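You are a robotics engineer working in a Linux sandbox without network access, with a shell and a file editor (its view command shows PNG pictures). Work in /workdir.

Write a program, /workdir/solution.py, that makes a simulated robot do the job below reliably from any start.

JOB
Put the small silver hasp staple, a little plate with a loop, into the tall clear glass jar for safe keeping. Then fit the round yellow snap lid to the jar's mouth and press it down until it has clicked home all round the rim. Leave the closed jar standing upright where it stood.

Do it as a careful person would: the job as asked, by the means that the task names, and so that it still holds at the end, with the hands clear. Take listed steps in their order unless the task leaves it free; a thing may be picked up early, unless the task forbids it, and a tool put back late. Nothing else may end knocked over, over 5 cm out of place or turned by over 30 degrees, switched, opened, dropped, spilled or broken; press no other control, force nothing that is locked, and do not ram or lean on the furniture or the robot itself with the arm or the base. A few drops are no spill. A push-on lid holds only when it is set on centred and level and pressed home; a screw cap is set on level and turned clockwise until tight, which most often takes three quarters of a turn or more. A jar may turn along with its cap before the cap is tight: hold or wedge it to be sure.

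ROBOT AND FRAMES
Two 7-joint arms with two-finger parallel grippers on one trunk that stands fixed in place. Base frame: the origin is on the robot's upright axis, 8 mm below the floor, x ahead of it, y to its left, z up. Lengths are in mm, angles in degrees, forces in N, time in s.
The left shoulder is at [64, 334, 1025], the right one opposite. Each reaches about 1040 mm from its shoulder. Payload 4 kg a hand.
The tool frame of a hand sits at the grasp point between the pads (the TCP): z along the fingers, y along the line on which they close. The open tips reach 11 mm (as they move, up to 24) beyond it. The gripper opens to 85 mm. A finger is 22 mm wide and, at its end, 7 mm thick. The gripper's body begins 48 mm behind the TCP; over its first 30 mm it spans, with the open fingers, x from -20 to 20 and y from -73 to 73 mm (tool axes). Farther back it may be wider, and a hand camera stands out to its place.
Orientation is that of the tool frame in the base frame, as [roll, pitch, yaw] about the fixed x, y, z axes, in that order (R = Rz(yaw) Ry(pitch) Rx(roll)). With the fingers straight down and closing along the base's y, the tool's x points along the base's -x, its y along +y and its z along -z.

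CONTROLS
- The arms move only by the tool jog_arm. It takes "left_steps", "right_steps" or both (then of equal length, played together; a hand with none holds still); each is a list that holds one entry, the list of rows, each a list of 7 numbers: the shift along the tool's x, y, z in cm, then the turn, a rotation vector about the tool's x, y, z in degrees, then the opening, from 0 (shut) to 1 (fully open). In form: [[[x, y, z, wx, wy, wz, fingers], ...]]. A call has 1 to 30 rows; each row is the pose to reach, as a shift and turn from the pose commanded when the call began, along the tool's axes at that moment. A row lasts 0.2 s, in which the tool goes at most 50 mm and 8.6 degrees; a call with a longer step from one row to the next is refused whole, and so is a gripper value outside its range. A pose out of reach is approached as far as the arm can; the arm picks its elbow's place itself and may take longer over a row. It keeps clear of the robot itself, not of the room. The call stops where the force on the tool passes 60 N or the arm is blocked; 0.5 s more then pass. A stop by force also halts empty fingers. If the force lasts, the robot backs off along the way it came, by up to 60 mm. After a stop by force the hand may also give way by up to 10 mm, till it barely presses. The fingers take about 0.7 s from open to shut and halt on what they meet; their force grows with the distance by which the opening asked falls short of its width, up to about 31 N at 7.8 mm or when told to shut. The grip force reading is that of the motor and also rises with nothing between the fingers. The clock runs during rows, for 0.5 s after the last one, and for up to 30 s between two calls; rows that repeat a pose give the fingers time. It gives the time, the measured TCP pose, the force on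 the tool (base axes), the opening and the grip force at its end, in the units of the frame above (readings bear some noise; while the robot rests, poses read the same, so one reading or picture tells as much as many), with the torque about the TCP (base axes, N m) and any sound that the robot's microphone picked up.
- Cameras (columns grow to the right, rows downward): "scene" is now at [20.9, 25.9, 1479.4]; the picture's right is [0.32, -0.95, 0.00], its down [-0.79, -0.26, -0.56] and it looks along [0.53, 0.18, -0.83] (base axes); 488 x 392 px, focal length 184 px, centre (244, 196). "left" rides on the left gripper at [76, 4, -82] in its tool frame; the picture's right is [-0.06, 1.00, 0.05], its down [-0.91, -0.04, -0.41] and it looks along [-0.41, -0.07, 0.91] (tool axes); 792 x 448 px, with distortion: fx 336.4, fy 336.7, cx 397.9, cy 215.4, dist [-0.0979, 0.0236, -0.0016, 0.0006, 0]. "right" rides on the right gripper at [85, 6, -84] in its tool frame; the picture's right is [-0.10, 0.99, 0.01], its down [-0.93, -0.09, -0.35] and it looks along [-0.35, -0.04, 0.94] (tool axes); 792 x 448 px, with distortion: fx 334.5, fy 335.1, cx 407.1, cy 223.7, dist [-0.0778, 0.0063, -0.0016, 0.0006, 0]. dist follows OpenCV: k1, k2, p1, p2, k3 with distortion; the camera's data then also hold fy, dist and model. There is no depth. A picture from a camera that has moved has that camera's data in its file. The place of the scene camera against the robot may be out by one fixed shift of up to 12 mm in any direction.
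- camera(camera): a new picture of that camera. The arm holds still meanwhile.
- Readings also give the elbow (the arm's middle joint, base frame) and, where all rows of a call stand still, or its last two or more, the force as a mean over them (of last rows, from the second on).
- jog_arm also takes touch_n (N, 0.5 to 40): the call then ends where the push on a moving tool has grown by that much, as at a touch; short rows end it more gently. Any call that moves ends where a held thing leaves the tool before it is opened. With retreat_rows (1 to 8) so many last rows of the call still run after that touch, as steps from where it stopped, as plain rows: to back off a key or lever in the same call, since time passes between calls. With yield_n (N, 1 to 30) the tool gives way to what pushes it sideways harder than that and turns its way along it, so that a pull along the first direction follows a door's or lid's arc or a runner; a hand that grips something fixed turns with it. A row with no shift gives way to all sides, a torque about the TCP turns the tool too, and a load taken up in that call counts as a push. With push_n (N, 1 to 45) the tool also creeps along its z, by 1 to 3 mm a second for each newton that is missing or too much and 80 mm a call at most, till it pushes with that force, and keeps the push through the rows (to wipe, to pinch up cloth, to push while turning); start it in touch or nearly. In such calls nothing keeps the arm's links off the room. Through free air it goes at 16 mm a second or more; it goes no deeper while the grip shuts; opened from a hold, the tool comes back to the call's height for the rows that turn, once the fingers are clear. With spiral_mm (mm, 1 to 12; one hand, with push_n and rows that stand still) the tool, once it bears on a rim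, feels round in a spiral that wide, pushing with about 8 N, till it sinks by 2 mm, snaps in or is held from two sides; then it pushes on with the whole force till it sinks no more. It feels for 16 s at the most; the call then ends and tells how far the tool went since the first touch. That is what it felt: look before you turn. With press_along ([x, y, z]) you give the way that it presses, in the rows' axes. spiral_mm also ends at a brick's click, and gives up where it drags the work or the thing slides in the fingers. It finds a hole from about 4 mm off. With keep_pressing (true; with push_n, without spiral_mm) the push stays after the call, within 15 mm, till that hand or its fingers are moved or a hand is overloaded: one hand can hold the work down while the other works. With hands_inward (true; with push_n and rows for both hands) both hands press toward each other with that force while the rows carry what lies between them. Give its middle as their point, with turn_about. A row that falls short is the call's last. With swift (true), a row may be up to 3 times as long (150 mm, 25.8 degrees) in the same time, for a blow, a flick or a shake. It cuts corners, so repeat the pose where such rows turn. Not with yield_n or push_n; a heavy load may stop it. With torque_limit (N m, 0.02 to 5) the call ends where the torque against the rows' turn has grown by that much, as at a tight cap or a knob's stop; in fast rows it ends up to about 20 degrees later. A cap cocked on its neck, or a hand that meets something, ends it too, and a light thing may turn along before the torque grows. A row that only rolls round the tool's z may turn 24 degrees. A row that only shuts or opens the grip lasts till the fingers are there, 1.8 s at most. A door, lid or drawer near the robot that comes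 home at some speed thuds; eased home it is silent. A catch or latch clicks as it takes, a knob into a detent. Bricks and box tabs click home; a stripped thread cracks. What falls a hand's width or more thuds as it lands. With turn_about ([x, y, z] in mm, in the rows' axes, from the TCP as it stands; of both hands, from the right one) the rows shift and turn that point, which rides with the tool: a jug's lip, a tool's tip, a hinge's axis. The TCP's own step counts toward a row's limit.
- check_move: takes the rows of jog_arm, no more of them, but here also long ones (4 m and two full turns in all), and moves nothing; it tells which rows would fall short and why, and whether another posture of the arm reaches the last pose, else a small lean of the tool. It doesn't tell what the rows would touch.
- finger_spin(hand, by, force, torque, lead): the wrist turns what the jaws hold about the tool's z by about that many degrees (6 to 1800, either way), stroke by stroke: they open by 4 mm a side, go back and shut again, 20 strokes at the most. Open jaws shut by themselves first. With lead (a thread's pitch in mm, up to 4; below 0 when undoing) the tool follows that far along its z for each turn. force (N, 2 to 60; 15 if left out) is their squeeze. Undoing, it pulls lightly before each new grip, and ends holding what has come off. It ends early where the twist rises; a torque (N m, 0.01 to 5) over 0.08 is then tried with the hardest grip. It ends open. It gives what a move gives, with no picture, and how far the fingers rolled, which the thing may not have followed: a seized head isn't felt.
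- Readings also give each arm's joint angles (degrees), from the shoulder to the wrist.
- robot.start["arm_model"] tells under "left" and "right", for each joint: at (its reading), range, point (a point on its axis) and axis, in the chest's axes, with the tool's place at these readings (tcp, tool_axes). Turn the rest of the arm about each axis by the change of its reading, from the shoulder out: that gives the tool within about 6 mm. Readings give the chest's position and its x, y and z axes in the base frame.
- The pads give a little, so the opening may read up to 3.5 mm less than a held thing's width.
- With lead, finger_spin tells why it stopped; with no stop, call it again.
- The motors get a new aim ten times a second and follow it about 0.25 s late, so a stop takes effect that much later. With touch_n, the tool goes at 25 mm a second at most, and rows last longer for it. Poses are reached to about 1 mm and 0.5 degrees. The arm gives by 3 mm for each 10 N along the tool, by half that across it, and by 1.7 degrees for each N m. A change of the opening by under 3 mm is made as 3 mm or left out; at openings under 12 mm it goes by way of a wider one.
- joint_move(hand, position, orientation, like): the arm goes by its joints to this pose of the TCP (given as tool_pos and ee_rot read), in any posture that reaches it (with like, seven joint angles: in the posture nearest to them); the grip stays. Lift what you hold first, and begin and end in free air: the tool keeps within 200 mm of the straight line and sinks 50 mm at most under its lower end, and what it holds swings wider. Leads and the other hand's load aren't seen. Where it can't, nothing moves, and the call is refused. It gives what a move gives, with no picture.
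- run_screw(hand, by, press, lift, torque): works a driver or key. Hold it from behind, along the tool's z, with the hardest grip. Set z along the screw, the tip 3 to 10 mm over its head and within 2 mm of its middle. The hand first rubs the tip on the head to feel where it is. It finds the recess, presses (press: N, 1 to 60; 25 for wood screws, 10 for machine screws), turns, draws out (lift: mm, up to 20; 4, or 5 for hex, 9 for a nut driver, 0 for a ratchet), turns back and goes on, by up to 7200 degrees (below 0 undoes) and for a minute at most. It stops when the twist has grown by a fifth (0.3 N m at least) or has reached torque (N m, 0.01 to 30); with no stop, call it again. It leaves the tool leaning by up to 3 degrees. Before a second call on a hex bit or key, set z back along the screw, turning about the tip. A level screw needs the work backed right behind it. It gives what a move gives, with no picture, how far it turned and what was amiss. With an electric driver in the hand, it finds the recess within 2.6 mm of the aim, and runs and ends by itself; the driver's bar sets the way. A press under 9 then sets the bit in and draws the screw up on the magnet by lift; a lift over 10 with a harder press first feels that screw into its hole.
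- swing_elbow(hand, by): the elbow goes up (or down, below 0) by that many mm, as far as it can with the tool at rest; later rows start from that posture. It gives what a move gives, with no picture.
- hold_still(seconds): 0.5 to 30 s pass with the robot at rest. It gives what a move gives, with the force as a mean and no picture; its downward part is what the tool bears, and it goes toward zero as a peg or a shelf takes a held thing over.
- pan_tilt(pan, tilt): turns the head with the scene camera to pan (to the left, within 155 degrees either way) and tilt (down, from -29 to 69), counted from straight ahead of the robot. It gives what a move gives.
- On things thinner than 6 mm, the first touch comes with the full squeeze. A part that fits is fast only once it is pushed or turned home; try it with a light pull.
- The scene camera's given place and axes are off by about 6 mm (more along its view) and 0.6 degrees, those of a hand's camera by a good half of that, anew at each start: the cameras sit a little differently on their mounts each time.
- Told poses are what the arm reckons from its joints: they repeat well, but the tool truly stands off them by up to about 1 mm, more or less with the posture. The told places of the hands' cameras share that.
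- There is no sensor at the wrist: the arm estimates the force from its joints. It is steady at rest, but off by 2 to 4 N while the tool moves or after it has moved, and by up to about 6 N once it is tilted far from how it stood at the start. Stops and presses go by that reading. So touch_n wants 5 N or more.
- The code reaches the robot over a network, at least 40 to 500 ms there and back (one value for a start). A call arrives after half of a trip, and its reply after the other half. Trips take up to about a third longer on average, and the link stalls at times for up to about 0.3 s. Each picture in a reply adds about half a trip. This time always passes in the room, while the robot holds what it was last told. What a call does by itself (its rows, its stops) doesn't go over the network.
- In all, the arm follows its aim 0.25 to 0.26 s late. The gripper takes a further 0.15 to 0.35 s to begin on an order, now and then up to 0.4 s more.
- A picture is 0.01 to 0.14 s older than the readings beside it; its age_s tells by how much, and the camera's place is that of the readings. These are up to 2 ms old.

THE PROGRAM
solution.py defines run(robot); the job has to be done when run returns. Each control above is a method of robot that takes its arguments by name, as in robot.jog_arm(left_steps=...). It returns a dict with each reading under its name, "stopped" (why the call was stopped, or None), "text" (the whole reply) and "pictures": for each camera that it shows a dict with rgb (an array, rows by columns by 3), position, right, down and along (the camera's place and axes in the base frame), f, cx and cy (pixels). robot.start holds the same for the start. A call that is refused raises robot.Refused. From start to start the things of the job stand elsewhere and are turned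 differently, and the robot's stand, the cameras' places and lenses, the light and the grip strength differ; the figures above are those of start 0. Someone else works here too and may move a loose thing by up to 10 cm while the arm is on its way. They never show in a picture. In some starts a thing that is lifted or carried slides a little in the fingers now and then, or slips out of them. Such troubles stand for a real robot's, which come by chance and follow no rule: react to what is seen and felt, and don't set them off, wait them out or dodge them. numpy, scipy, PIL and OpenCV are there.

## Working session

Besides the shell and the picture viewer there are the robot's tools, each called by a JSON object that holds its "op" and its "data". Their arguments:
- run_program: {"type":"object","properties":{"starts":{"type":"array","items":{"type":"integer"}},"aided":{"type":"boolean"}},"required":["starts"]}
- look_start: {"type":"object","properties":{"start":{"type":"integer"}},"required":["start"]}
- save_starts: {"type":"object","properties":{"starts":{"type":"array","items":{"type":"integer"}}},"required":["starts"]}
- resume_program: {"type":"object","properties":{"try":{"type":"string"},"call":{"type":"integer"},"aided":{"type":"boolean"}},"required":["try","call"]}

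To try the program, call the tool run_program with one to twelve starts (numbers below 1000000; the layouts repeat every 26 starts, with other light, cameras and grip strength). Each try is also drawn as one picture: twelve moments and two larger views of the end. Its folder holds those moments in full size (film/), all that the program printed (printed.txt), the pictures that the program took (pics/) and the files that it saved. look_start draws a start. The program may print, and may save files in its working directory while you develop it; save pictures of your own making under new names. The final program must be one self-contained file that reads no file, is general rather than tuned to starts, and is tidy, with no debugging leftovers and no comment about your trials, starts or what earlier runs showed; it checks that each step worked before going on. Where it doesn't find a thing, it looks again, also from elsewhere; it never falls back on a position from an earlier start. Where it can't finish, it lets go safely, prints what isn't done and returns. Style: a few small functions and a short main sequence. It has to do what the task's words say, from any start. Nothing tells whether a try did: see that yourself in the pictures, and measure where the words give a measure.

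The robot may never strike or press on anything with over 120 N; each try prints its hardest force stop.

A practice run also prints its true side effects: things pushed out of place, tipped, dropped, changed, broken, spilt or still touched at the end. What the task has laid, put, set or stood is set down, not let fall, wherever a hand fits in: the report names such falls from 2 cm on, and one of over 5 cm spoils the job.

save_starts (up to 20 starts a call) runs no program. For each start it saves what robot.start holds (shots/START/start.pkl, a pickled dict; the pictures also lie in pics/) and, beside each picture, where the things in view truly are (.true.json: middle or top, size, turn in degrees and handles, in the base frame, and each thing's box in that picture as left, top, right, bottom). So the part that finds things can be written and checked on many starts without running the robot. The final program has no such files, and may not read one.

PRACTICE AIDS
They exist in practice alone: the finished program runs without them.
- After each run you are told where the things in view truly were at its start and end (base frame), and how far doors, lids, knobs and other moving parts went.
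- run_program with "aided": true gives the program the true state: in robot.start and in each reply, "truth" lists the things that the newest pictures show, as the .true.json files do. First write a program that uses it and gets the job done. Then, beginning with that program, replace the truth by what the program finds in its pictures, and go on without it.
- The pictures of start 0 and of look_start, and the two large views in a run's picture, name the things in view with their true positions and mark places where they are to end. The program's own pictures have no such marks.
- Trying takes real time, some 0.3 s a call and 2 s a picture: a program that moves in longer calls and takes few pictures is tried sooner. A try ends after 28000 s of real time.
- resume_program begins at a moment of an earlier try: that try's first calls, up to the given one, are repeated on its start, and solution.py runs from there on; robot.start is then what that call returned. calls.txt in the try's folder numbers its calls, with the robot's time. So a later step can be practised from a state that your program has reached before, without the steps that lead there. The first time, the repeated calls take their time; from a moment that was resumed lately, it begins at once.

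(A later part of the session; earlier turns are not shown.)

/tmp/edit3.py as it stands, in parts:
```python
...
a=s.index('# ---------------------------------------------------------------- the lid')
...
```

{"op": "run_program", "data": {"starts": [52022,52023,52024,52025,52026,52027,52028,52029,52030,52031,52032,52033]}}

```text
start 52022: the program ran to its end; ended at 307 s after 114 calls; force stops 0; side effects: none; picture: runs/072_start52022/film.png
truly, at the start (base frame, mm): hasp staple middle [695.0, 269.0, 792.0], turned -79.0 degrees; glass storage jar middle [845.0, 18.0, 863.0], turned -140.0 degrees
truly, at the end (base frame, mm): hasp staple middle [869.0, 10.0, 797.0], turned -111.0 degrees; glass storage jar middle [846.0, 18.0, 863.0], turned -140.0 degrees; small tin middle [699.0, 682.0, 811.0], turned -92.0 degrees; steel backing bar middle [895.0, 461.0, 795.0], turned -92.0 degrees; rivet middle [1025.0, -452.0, 783.0], turned -85.0 degrees; spare bolt guide middle [1009.0, -567.0, 786.0], turned 163.0 degrees
truly, parts that move: hinge leaf turns from 0 (shut) to -180 (open) degrees: -17.8 at the start, -17.8 to -17.8 on the way, -17.8 at the end; hinge leaf turns from 0 (shut) to -180 (open) degrees: 0 at the start, 0 to 0 on the way, 0 at the end; hinge leaf turns from 0 (shut) to -180 (open) degrees: -58.9 at the start, -58.9 to -58.9 on the way, -58.9 at the end; front bolt guide slides from 29 (shut) to 85 (open) mm: 41.4 at the start, 41.4 to 41.4 on the way, 41.4 at the end; left drawer slides from 0 (shut) to 330 (open) mm: 0 at the start, 0 to 0 on the way, 0 at the end
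stow_staple: the fingers did not meet the bench at the expected height
Done: the staple is in the jar and the lid has snapped home.

start 52023: the program ran to its end; ended at 255 s after 90 calls; force stops 0; side effects: none; picture: runs/072_start52023/film.png
truly, at the start (base frame, mm): hasp staple middle [584.0, 113.0, 787.0], turned 57.0 degrees; glass storage jar middle [603.0, 30.0, 859.0], turned 80.0 degrees
truly, at the end (base frame, mm): hasp staple middle [573.0, 47.0, 791.0], turned 60.0 degrees; glass storage jar middle [603.0, 30.0, 859.0], turned 80.0 degrees; steel backing bar middle [851.0, 489.0, 791.0], turned -92.0 degrees; small tin middle [654.0, 710.0, 807.0], turned -92.0 degrees; sheet offcut middle [831.0, -658.0, 782.0], turned -100.0 degrees; front bolt guide middle [990.0, -571.0, 825.0], slid to 41.4 (shut 29.0, open 85.0); spare bolt guide middle [965.0, -539.0, 781.0], turned -17.0 degrees; rivet snap middle [928.0, -639.0, 791.0], turned 147.0 degrees; rivet middle [981.0, -424.0, 779.0], turned -85.0 degrees; spare bolt guide middle [990.0, -495.0, 782.0], turned 4.0 degrees; front bolt guide middle [993.0, -581.0, 810.0], slid to 29.0 (shut 29.0, open 85.0); spare bolt guide middle [1014.0, -559.0, 814.0], turned -13.0 degrees; sliding bolt middle [1022.0, -615.0, 830.0], turned 167.0 degrees
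truly, parts that move: left drawer slides from 0 (shut) to 330 (open) mm: 0 at the start, 0 to 0 on the way, 0 at the end; front bolt guide slides from 29 (shut) to 85 (open) mm: 41.4 at the start, 29 to 41.4 on the way, 29 at the end; hinge leaf turns from 0 (shut) to -180 (open) degrees: 0 at the start, 0 to 0 on the way, 0 at the end; hinge leaf turns from 0 (shut) to -180 (open) degrees: 0 at the start, 0 to 0 on the way, 0 at the end; hinge leaf turns from 0 (shut) to -180 (open) degrees: 0 at the start, 0 to 0 on the way, 0 at the end; hinge leaf turns from 0 (shut) to -180 (open) degrees: -85.9 at the start, -85.9 to -85.9 on the way, -85.9 at the end; hinge leaf turns from 0 (shut) to -180 (open) degrees: 0 at the start, 0 to 0 on the way, 0 at the end
Done: the staple is in the jar and the lid has snapped home.

start 52024: the program ran to its end; ended at 254 s after 87 calls; force stops 0; side effects: none; picture: runs/072_start52024/film.png
truly, at the start (base frame, mm): hasp staple middle [642.0, 42.0, 792.0], turned -89.0 degrees; glass storage jar middle [779.0, 12.0, 863.0], turned -10.0 degrees
truly, at the end (base frame, mm): hasp staple middle [791.0, 7.0, 797.0], turned -114.0 degrees; glass storage jar middle [779.0, 12.0, 863.0], turned -10.0 degrees; steel backing bar middle [861.0, 567.0, 795.0], turned -86.0 degrees; small tin middle [645.0, 769.0, 811.0], turned -86.0 degrees; sheet offcut middle [944.0, -577.0, 786.0], turned -94.0 degrees
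truly, parts that move: hinge leaf turns from 0 (shut) to -180 (open) degrees: 0 at the start, 0 to 0 on the way, 0 at the end; hinge leaf turns from 0 (shut) to -180 (open) degrees: 0 at the start, 0 to 0 on the way, 0 at the end; hinge leaf turns from 0 (shut) to -180 (open) degrees: -14.2 at the start, -14.2 to -14.2 on the way, -14.2 at the end; hinge leaf turns from 0 (shut) to -180 (open) degrees: -86.7 at the start, -86.7 to -86.7 on the way, -86.7 at the end; hinge leaf turns from 0 (shut) to -180 (open) degrees: 0 at the start, 0 to 0 on the way, 0 at the end; hinge leaf turns from 0 (shut) to -180 (open) degrees: -58.8 at the start, -58.8 to -58.8 on the way, -58.8 at the end; hinge leaf turns from 0 (shut) to -180 (open) degrees: 0 at the start, 0 to 0 on the way, 0 at the end; hinge leaf turns from 0 (shut) to -180 (open) degrees: 0 at the start, 0 to 0 on the way, 0 at the end
Done: the staple is in the jar and the lid has snapped home.

start 52025: the program ran to its end; ended at 493 s after 156 calls; force stops 0; side effects: none; picture: runs/072_start52025/film.png
truly, at the start (base frame, mm): hasp staple middle [784.0, -13.0, 792.0], turned -166.0 degrees; glass storage jar middle [688.0, -102.0, 863.0], turned 80.0 degrees
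truly, at the end (base frame, mm): hasp staple middle [692.0, -108.0, 797.0], turned -126.0 degrees; glass storage jar middle [688.0, -104.0, 863.0], turned 80.0 degrees; steel backing bar middle [895.0, 479.0, 794.0], turned -96.0 degrees; small tin middle [714.0, 713.0, 811.0], turned -96.0 degrees; lid middle [688.0, -104.0, 949.0], turned -100.0 degrees; spare bolt guide middle [936.0, -554.0, 786.0], turned -21.0 degrees; front bolt guide middle [959.0, -588.0, 830.0], slid to 41.4 (shut 29.0, open 85.0); rivet snap middle [892.0, -651.0, 796.0], turned 143.0 degrees; rivet middle [960.0, -440.0, 784.0], turned -91.0 degrees; spare bolt guide middle [964.0, -512.0, 787.0], turned 0.0 degrees; front bolt guide middle [961.0, -598.0, 814.0], slid to 29.0 (shut 29.0, open 85.0); spare bolt guide middle [984.0, -577.0, 819.0], turned -18.0 degrees; sliding bolt middle [988.0, -634.0, 835.0], turned 163.0 degrees; ball-pein hammer middle [926.0, -487.0, 794.0], turned 33.0 degrees; sliding bolt middle [999.0, -625.0, 813.0], turned 92.0 degrees; rivet middle [1005.0, -478.0, 784.0], turned 51.0 degrees
truly, parts that move: hinge leaf turns from 0 (shut) to -180 (open) degrees: 0 at the start, 0 to 0 on the way, 0 at the end; hinge leaf turns from 0 (shut) to -180 (open) degrees: 0 at the start, 0 to 0 on the way, 0 at the end; front bolt guide slides from 29 (shut) to 85 (open) mm: 41.4 at the start, 29 to 41.4 on the way, 29 at the end; hinge leaf turns from 0 (shut) to -180 (open) degrees: -86.6 at the start, -86.6 to -86.6 on the way, -86.6 at the end; hinge leaf turns from 0 (shut) to -180 (open) degrees: 0 at the start, 0 to 0 on the way, 0 at the end; left drawer slides from 0 (shut) to 330 (open) mm: 0 at the start, 0 to 0 on the way, 0 at the end; rear bolt guide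 slides from -85 (shut) to -21 (open) mm: -72.1 at the start, -72.1 to -72.1 on the way, -72.1 at the end; hinge leaf turns from 0 (shut) to -180 (open) degrees: 0 at the start, 0 to 0 on the way, 0 at the end
stow_staple: the staple is not seen where it was sought
stow_staple: the fingers did not meet the bench at the expected height
Done: the staple is in the jar and the lid has snapped home.

start 52026: the program ran to its end; ended at 221 s after 85 calls; force stops 0; side effects: none; picture: runs/072_start52026/film.png
truly, at the start (base frame, mm): hasp staple middle [734.0, 145.0, 798.0], turned 78.0 degrees; glass storage jar middle [607.0, 160.0, 870.0], turned 164.0 degrees
truly, at the end (base frame, mm): hasp staple middle [611.0, 158.0, 803.0], turned 72.0 degrees; glass storage jar middle [607.0, 159.0, 870.0], turned 164.0 degrees; steel backing bar middle [789.0, 583.0, 801.0], turned -83.0 degrees; lid middle [607.0, 159.0, 955.0], turned -80.0 degrees; hinge leaf middle [835.0, -622.0, 800.0], turned to 0.0 degrees (shut 0.0, open -180.0); black hinge middle [849.0, -606.0, 795.0], turned -145.0 degrees; black hinge middle [838.0, -623.0, 798.0], turned -130.0 degrees; black hinge middle [909.0, -571.0, 791.0], turned -140.0 degrees; hinge leaf middle [921.0, -585.0, 794.0], turned to -19.9 degrees (shut 0.0, open -180.0); sheet offcut middle [937.0, -554.0, 793.0], turned -91.0 degrees; punched disc middle [823.0, 232.0, 788.0], turned -46.0 degrees; hinge leaf middle [952.0, -566.0, 791.0], turned to 0.0 degrees (shut 0.0, open -180.0); small tin middle [562.0, 773.0, 818.0], turned -83.0 degrees; hinge leaf middle [956.0, -588.0, 803.0], turned to 0.0 degrees (shut 0.0, open -180.0); black hinge middle [955.0, -567.0, 789.0],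 turned -123.0 degrees; black hinge middle [958.0, -590.0, 801.0], turned -132.0 degrees
truly, parts that move: hinge leaf turns from 0 (shut) to -180 (open) degrees: 0 at the start, 0 to 0 on the way, 0 at the end; hinge leaf turns from 0 (shut) to -180 (open) degrees: 0 at the start, 0 to 0 on the way, 0 at the end; hinge leaf turns from 0 (shut) to -180 (open) degrees: -14.5 at the start, -14.5 to -14.5 on the way, -14.5 at the end; hinge leaf turns from 0 (shut) to -180 (open) degrees: -86.8 at the start, -86.8 to -86.8 on the way, -86.8 at the end; hinge leaf turns from 0 (shut) to -180 (open) degrees: 0 at the start, 0 to 0 on the way, 0 at the end; hinge leaf turns from 0 (shut) to -180 (open) degrees: 0 at the start, 0 to 0 on the way, 0 at the end; hinge leaf turns from 0 (shut) to -180 (open) degrees: -19.9 at the start, -19.9 to -19.9 on the way, -19.9 at the end; hinge leaf turns from 0 (shut) to -180 (open) degrees: 0 at the start, 0 to 0 on the way, 0 at the end
Done: the staple is in the jar and the lid has snapped home.

start 52027: the program ran to its end; ended at 231 s after 89 calls; force stops 0; side effects: none; picture: runs/072_start52027/film.png
truly, at the start (base frame, mm): hasp staple middle [777.0, 283.0, 785.0], turned 75.0 degrees; glass storage jar middle [737.0, -33.0, 856.0], turned -55.0 degrees
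truly, at the end (base frame, mm): hasp staple middle [748.0, -38.0, 790.0], turned 61.0 degrees; glass storage jar middle [737.0, -32.0, 856.0], turned -55.0 degrees; small tin middle [778.0, 687.0, 804.0], turned -96.0 degrees; steel backing bar middle [957.0, 451.0, 788.0], turned -96.0 degrees; sheet offcut middle [849.0, -691.0, 780.0], turned -104.0 degrees; lid middle [737.0, -32.0, 942.0], turned -95.0 degrees; rivet middle [1017.0, -469.0, 777.0], turned -91.0 degrees; spare bolt guide middle [992.0, -582.0, 779.0], turned -21.0 degrees
truly, parts that move: hinge leaf turns from 0 (shut) to -180 (open) degrees: 0 at the start, 0 to 0 on the way, 0 at the end; hinge leaf turns from 0 (shut) to -180 (open) degrees: 0 at the start, 0 to 0 on the way, 0 at the end; hinge leaf turns from 0 (shut) to -180 (open) degrees: -14.5 at the start, -14.5 to -14.5 on the way, -14.5 at the end; hinge leaf turns from 0 (shut) to -180 (open) degrees: -86.8 at the start, -86.8 to -86.8 on the way, -86.8 at the end
Done: the staple is in the jar and the lid has snapped home.

start 52028: the program ran to its end; ended at 266 s after 86 calls; force stops 0; side effects: none; picture: runs/072_start52028/film.png
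truly, at the start (base frame, mm): hasp staple middle [720.0, 371.0, 791.0], turned -52.0 degrees; glass storage jar middle [796.0, 110.0, 863.0], turned -179.0 degrees
truly, at the end (base frame, mm): hasp staple middle [809.0, 105.0, 796.0], turned -107.0 degrees; glass storage jar middle [796.0, 110.0, 863.0], turned -178.0 degrees; steel backing bar middle [828.0, 618.0, 795.0], turned -84.0 degrees; hinge leaf middle [921.0, -553.0, 788.0], turned to 0.0 degrees (shut 0.0, open -180.0); black hinge middle [924.0, -553.0, 786.0], turned -105.0 degrees; black hinge middle [937.0, -537.0, 784.0], turned -140.0 degrees; hinge leaf middle [938.0, -539.0, 782.0], turned to 0.0 degrees (shut 0.0, open -180.0); lid middle [796.0, 110.0, 948.0], turned -89.0 degrees; hinge leaf middle [949.0, -551.0, 787.0], turned to -18.1 degrees (shut 0.0, open -180.0); hinge leaf middle [933.0, -621.0, 802.0], turned to 0.0 degrees (shut 0.0, open -180.0); black hinge middle [950.0, -552.0, 782.0], turned -142.0 degrees; sheet offcut middle [965.0, -520.0, 786.0], turned -92.0 degrees; black hinge middle [955.0, -575.0, 790.0], turned -109.0 degrees; hinge leaf middle [958.0, -575.0, 788.0], turned to 0.0 degrees (shut 0.0, open -180.0); hinge leaf middle [948.0, -627.0, 801.0], turned to -56.2 degrees (shut 0.0, open -180.0); black hinge middle [965.0, -572.0, 788.0], turned 1.0 degrees
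truly, parts that move: hinge leaf turns from 0 (shut) to -180 (open) degrees: 0 at the start, 0 to 0 on the way, 0 at the end; hinge leaf turns from 0 (shut) to -180 (open) degrees: 0 at the start, 0 to 0 on the way, 0 at the end; hinge leaf turns from 0 (shut) to -180 (open) degrees: -58.8 at the start, -58.8 to -58.8 on the way, -58.8 at the end; hinge leaf turns from 0 (shut) to -180 (open) degrees: -14.1 at the start, -14.1 to -14.1 on the way, -14.1 at the end; hinge leaf turns from 0 (shut) to -180 (open) degrees: -86.8 at the start, -86.8 to -86.8 on the way, -86.8 at the end; hinge leaf turns from 0 (shut) to -180 (open) degrees: 0 at the start, 0 to 0 on the way, 0 at the end; hinge leaf turns from 0 (shut) to -180 (open) degrees: 0 at the start, 0 to 0 on the way, 0 at the end; hinge leaf turns from 0 (shut) to -180 (open) degrees: 0 at the start, 0 to 0 on the way, 0 at the end
Done: the staple is in the jar and the lid has snapped home.

start 52029: the program ran to its end; ended at 276 s after 134 calls; force stops 0; side effects: none; picture: runs/072_start52029/film.png
truly, at the start (base frame, mm): hasp staple middle [848.0, 78.0, 798.0], turned -124.0 degrees; glass storage jar middle [704.0, -85.0, 869.0], turned 176.0 degrees
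truly, at the end (base frame, mm): hasp staple middle [714.0, -89.0, 803.0], turned -124.0 degrees; glass storage jar middle [704.0, -84.0, 869.0], turned 175.0 degrees; small tin middle [755.0, 649.0, 817.0], turned -97.0 degrees; steel backing bar middle [931.0, 412.0, 800.0], turned -97.0 degrees; lid middle [704.0, -84.0, 955.0], turned -96.0 degrees; sheet offcut middle [808.0, -729.0, 793.0], turned -105.0 degrees; rivet middle [978.0, -509.0, 789.0], turned -90.0 degrees; spare bolt guide middle [951.0, -622.0, 792.0], turned -22.0 degrees; spare bolt guide middle [981.0, -581.0, 793.0], turned -2.0 degrees; front bolt guide middle [974.0, -656.0, 836.0], slid to 41.4 (shut 29.0, open 85.0); rivet snap middle [906.0, -719.0, 802.0], turned 142.0 degrees; front bolt guide middle [976.0, -666.0, 820.0], slid to 29.0 (shut 29.0, open 85.0); ball-pein hammer middle [943.0, -555.0, 800.0], turned 32.0 degrees
truly, parts that move: front bolt guide slides from 29 (shut) to 85 (open) mm: 41.4 at the start, 29 to 41.4 on the way, 29 at the end; hinge leaf turns from 0 (shut) to -180 (open) degrees: 0 at the start, 0 to 0 on the way, 0 at the end; hinge leaf turns from 0 (shut) to -180 (open) degrees: 0 at the start, 0 to 0 on the way, 0 at the end; hinge leaf turns from 0 (shut) to -180 (open) degrees: -87.1 at the start, -87.1 to -87.1 on the way, -87.1 at the end; hinge leaf turns from 0 (shut) to -180 (open) degrees: 0 at the start, 0 to 0 on the way, 0 at the end; hinge leaf turns from 0 (shut) to -180 (open) degrees: -19.1 at the start, -19.1 to -19.1 on the way, -19.1 at the end
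Done: the staple is in the jar and the lid has snapped home.

start 52030: the program ran to its end; ended at 370 s after 136 calls; force stops 0; side effects: none; picture: runs/072_start52030/film.png
truly, at the start (base frame, mm): hasp staple middle [673.0, 41.0, 788.0], turned 179.0 degrees; glass storage jar middle [744.0, -39.0, 860.0], turned 0.0 degrees; lid middle [658.0, -272.0, 790.0], turned -97.0 degrees
truly, at the end (base frame, mm): hasp staple middle [751.0, -39.0, 793.0], turned 105.0 degrees; glass storage jar middle [744.0, -38.0, 860.0], turned 0.0 degrees; small tin middle [730.0, 666.0, 808.0], turned -97.0 degrees; steel backing bar middle [906.0, 428.0, 791.0], turned -97.0 degrees; sheet offcut middle [783.0, -713.0, 783.0], turned -105.0 degrees; rivet middle [954.0, -493.0, 780.0], turned -91.0 degrees; spare bolt guide middle [927.0, -606.0, 782.0], turned -22.0 degrees; spare bolt guide middle [956.0, -564.0, 783.0], turned -2.0 degrees; rivet snap middle [881.0, -702.0, 792.0], turned 142.0 degrees; ball-pein hammer middle [918.0, -538.0, 790.0], turned 32.0 degrees; lid middle [744.0, -38.0, 945.0], turned -98.0 degrees; rivet middle [998.0, -532.0, 780.0], turned 51.0 degrees; sliding bolt middle [978.0, -686.0, 831.0], turned 162.0 degrees; rivet middle [1000.0, -570.0, 780.0], turned -10.0 degrees
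truly, parts that move: left drawer slides from 0 (shut) to 330 (open) mm: 0 at the start, 0 to 0 on the way, 0 at the end; hinge leaf turns from 0 (shut) to -180 (open) degrees: 0 at the start, 0 to 0 on the way, 0 at the end; hinge leaf turns from 0 (shut) to -180 (open) degrees: 0 at the start, 0 to 0 on the way, 0 at the end
stow_staple: the staple is not seen where it was sought
stow_staple: the staple has slipped from the fingers
Done: the staple is in the jar and the lid has snapped home.

start 52031: the program ran to its end; ended at 240 s after 89 calls; force stops 0; side effects: none; picture: runs/072_start52031/film.png
truly, at the start (base frame, mm): hasp staple middle [683.0, 384.0, 788.0], turned 149.0 degrees; glass storage jar middle [765.0, 258.0, 859.0], turned -23.0 degrees
truly, at the end (base frame, mm): hasp staple middle [774.0, 255.0, 793.0], turned 84.0 degrees; glass storage jar middle [766.0, 256.0, 859.0], turned -23.0 degrees; lid middle [766.0, 256.0, 944.0], turned -87.0 degrees; old punched disc middle [839.0, 346.0, 777.0], turned -50.0 degrees; old punched disc middle [820.0, 315.0, 777.0], turned -112.0 degrees; punched disc middle [853.0, 347.0, 777.0], turned -50.0 degrees; old punched disc middle [828.0, 307.0, 777.0], turned -82.0 degrees; black hinge middle [824.0, -633.0, 784.0], turned -152.0 degrees; old punched disc middle [884.0, 376.0, 777.0], turned -49.0 degrees; steel backing bar middle [912.0, 554.0, 791.0], turned -90.0 degrees; punched disc middle [851.0, 310.0, 777.0], turned 170.0 degrees; old punched disc middle [873.0, 317.0, 777.0], turned -4.0 degrees; old punched disc middle [848.0, 289.0, 777.0], turned -28.0 degrees; old punched disc middle [866.0, 278.0, 777.0], turned -24.0 degrees; sheet offcut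 middle [917.0, -593.0, 782.0], turned -98.0 degrees; small tin middle [710.0, 770.0, 807.0], turned -90.0 degrees
truly, parts that move: hinge leaf turns from 0 (shut) to -180 (open) degrees: 0 at the start, 0 to 0 on the way, 0 at the end; hinge leaf turns from 0 (shut) to -180 (open) degrees: 0 at the start, 0 to 0 on the way, 0 at the end; hinge leaf turns from 0 (shut) to -180 (open) degrees: -14.5 at the start, -14.5 to -14.5 on the way, -14.5 at the end; hinge leaf turns from 0 (shut) to -180 (open) degrees: -86.8 at the start, -86.8 to -86.8 on the way, -86.8 at the end; hinge leaf turns from 0 (shut) to -180 (open) degrees: 0 at the start, 0 to 0 on the way, 0 at the end; hinge leaf turns from 0 (shut) to -180 (open) degrees: -58.9 at the start, -58.9 to -58.9 on the way, -58.9 at the end; hinge leaf turns from 0 (shut) to -180 (open) degrees: 0 at the start, 0 to 0 on the way, 0 at the end; left drawer slides from 0 (shut) to 330 (open) mm: 0 at the start, 0 to 0 on the way, 0 at the end
Done: the staple is in the jar and the lid has snapped home.

start 52032: the program ran to its end; ended at 217 s after 90 calls; force stops 0; side effects: none; picture: runs/072_start52032/film.png
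truly, at the start (base frame, mm): hasp staple middle [715.0, 16.0, 797.0], turned 72.0 degrees; glass storage jar middle [680.0, 170.0, 868.0], turned 99.0 degrees; lid middle [662.0, -127.0, 799.0], turned -59.0 degrees
truly, at the end (base frame, mm): hasp staple middle [674.0, 172.0, 802.0], turned 88.0 degrees; glass storage jar middle [680.0, 170.0, 868.0], turned 99.0 degrees; lid middle [680.0, 170.0, 953.0], turned -60.0 degrees; steel backing bar middle [843.0, 598.0, 799.0], turned -87.0 degrees; sheet offcut middle [913.0, -547.0, 792.0], turned -95.0 degrees; small tin middle [630.0, 802.0, 816.0], turned -87.0 degrees; rivet snap middle [1009.0, -521.0, 801.0], turned 151.0 degrees
truly, parts that move: hinge leaf turns from 0 (shut) to -180 (open) degrees: 0 at the start, 0 to 0 on the way, 0 at the end; hinge leaf turns from 0 (shut) to -180 (open) degrees: 0 at the start, 0 to 0 on the way, 0 at the end; hinge leaf turns from 0 (shut) to -180 (open) degrees: -86.7 at the start, -86.7 to -86.7 on the way, -86.7 at the end; hinge leaf turns from 0 (shut) to -180 (open) degrees: -14.5 at the start, -14.5 to -14.5 on the way, -14.5 at the end; hinge leaf turns from 0 (shut) to -180 (open) degrees: 0 at the start, 0 to 0 on the way, 0 at the end; hinge leaf turns from 0 (shut) to -180 (open) degrees: -58.8 at the start, -58.8 to -58.8 on the way, -58.8 at the end; hinge leaf turns from 0 (shut) to -180 (open) degrees: 0 at the start, 0 to 0 on the way, 0 at the end; hinge leaf turns from 0 (shut) to -180 (open) degrees: -45.2 at the start, -45.2 to 0 on the way, 0 at the end
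Done: the staple is in the jar and the lid has snapped home.

start 52033: the program ran to its end; ended at 294 s after 110 calls; force stops 0; side effects: none; picture: runs/072_start52033/film.png
truly, at the start (base frame, mm): hasp staple middle [813.0, 90.0, 781.0], turned -28.0 degrees; glass storage jar middle [715.0, 57.0, 852.0], turned -66.0 degrees
truly, at the end (base frame, mm): hasp staple middle [695.0, 66.0, 786.0], turned 73.0 degrees; glass storage jar middle [716.0, 57.0, 852.0], turned -66.0 degrees; steel backing bar middle [873.0, 603.0, 783.0], turned -87.0 degrees; hinge leaf middle [877.0, -591.0, 782.0], turned to -86.8 degrees (shut 0.0, open -180.0); hinge leaf middle [909.0, -571.0, 777.0], turned to 0.0 degrees (shut 0.0, open -180.0); black hinge middle [912.0, -571.0, 775.0], turned -108.0 degrees; black hinge middle [926.0, -556.0, 774.0], turned -143.0 degrees; hinge leaf middle [927.0, -557.0, 771.0], turned to 0.0 degrees (shut 0.0, open -180.0); hinge leaf middle [917.0, -614.0, 787.0], turned to 0.0 degrees (shut 0.0, open -180.0); hinge leaf middle [912.0, -608.0, 777.0], turned to 0.0 degrees (shut 0.0, open -180.0); black hinge middle [919.0, -616.0, 784.0], turned -116.0 degrees; hinge leaf middle [937.0, -570.0, 777.0], turned to -19.7 degrees (shut 0.0, open -180.0); black hinge middle [884.0, -650.0, 774.0], turned -130.0 degrees; sheet offcut middle [954.0, -540.0, 776.0], turned -94.0 degrees; black hinge middle [938.0, -572.0, 772.0], turned -145.0 degrees; black hinge middle [942.0, -594.0, 780.0], turned -111.0 degrees
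truly, parts that move: hinge leaf turns from 0 (shut) to -180 (open) degrees: 0 at the start, 0 to 0 on the way, 0 at the end; hinge leaf turns from 0 (shut) to -180 (open) degrees: 0 at the start, 0 to 0 on the way, 0 at the end; hinge leaf turns from 0 (shut) to -180 (open) degrees: -14.5 at the start, -14.5 to -14.5 on the way, -14.5 at the end; hinge leaf turns from 0 (shut) to -180 (open) degrees: -58.9 at the start, -58.9 to -58.9 on the way, -58.9 at the end; hinge leaf turns from 0 (shut) to -180 (open) degrees: -86.8 at the start, -86.8 to -86.8 on the way, -86.8 at the end; hinge leaf turns from 0 (shut) to -180 (open) degrees: 0 at the start, 0 to 0 on the way, 0 at the end; hinge leaf turns from 0 (shut) to -180 (open) degrees: 0 at the start, 0 to 0 on the way, 0 at the end; hinge leaf turns from 0 (shut) to -180 (open) degrees: -53.9 at the start, -53.9 to -53.9 on the way, -53.9 at the end
Done: the staple is in the jar and the lid has snapped home.
```

```bash
cd /workdir && cat ends.py && python3 ends.py 072 && ls runs/072_start52022 runs/072_start52022/film && for d in runs/072_*; do echo $d; grep -i -E "snap|click|thud" $d/calls.txt | cut -c1-200 | head -5; done
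```

```text
import glob,sys,cv2,numpy as np
T=[]
for f in sorted(glob.glob(f'runs/{sys.argv[1]}*/film.png')):
    im=cv2.resize(cv2.imread(f)[618:982,640:],(320,182),interpolation=cv2.INTER_AREA); cv2.putText(im,f.split('start')[1][:-9],(4,176),0,0.5,(255,255,255),2); T.append(im)
while len(T)%4: T.append(T[0]*0)
cv2.imwrite('tmp/a.png',np.vstack([np.hstack(T[i:i+4]) for i in range(0,len(T),4)]))
runs/072_start52022:
calls.txt
film
film.png
pics
printed.txt
solution.py

runs/072_start52022/film:
00_0s.png
01_25s.png
02_44s.png
03_80s.png
04_95s.png
05_119s.png
06_136s.png
07_169s.png
08_190s.png
09_241s.png
10_269s.png
11_307s.png
runs/072_start52022
runs/072_start52023
runs/072_start52024
runs/072_start52025
runs/072_start52026
runs/072_start52027
runs/072_start52028
runs/072_start52029
runs/072_start52030
runs/072_start52031
runs/072_start52032
runs/072_start52033
```

View /workdir/tmp/a.png

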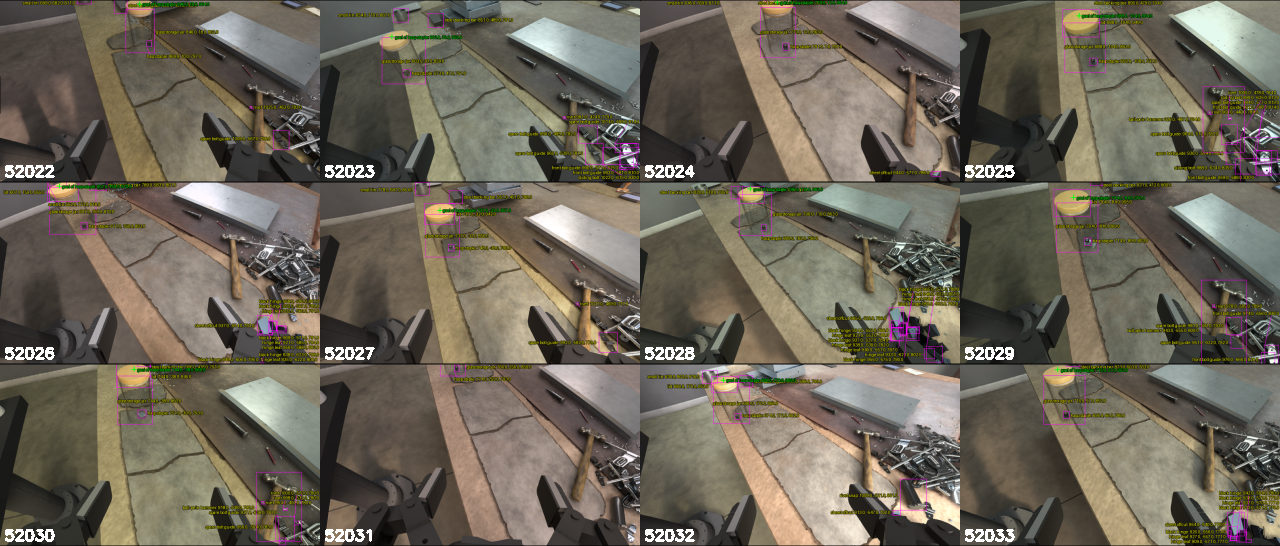

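```bash
cd /workdir && python3 - <<'E'
import glob,cv2,numpy as np
rows=[]
for s in (52022,52023,52024,52033,52032):
    fs=sorted(glob.glob(f'runs/072_start{s}/pics/*.png'))
    fs=[f for f in fs if 'scene' not in f][-2:]
    print(fs)
    ims=[cv2.resize(cv2.imread(f),(594,336),interpolation=cv2.INTER_AREA) for f in fs]
    cv2.putText(ims[0],str(s),(4,20),0,0.7,(255,255,255),2)
    rows.append(np.hstack(ims))
cv2.imwrite('tmp/a.png',np.vstack(rows))
E
tail -22 runs/072_start52022/calls.txt | cut -c1-220
```

```text
['runs/072_start52022/pics/138_left.png', 'runs/072_start52022/pics/139_right.png']
['runs/072_start52023/pics/113_left.png', 'runs/072_start52023/pics/114_right.png']
['runs/072_start52024/pics/108_left.png', 'runs/072_start52024/pics/109_right.png']
['runs/072_start52033/pics/134_left.png', 'runs/072_start52033/pics/135_right.png']
['runs/072_start52032/pics/110_left.png', 'runs/072_start52032/pics/111_right.png']
93 275.2 s camera
94 277.1 s jog_arm
95 278.7 s jog_arm
96 280.1 s jog_arm
97 280.2 s camera
98 280.4 s camera
99 282.7 s jog_arm
100 284.5 s jog_arm
101 287.4 s jog_arm
102 288.9 s jog_arm
103 290.3 s jog_arm
104 291.7 s jog_arm
105 293.1 s jog_arm
106 294.6 s jog_arm
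107 296.0 s jog_arm
108 298.8 s jog_arm
109 299.8 s jog_arm
110 301.9 s jog_arm
111 302.0 s camera
112 302.2 s camera
113 303.3 s jog_arm
114 306.7 s jog_arm
```

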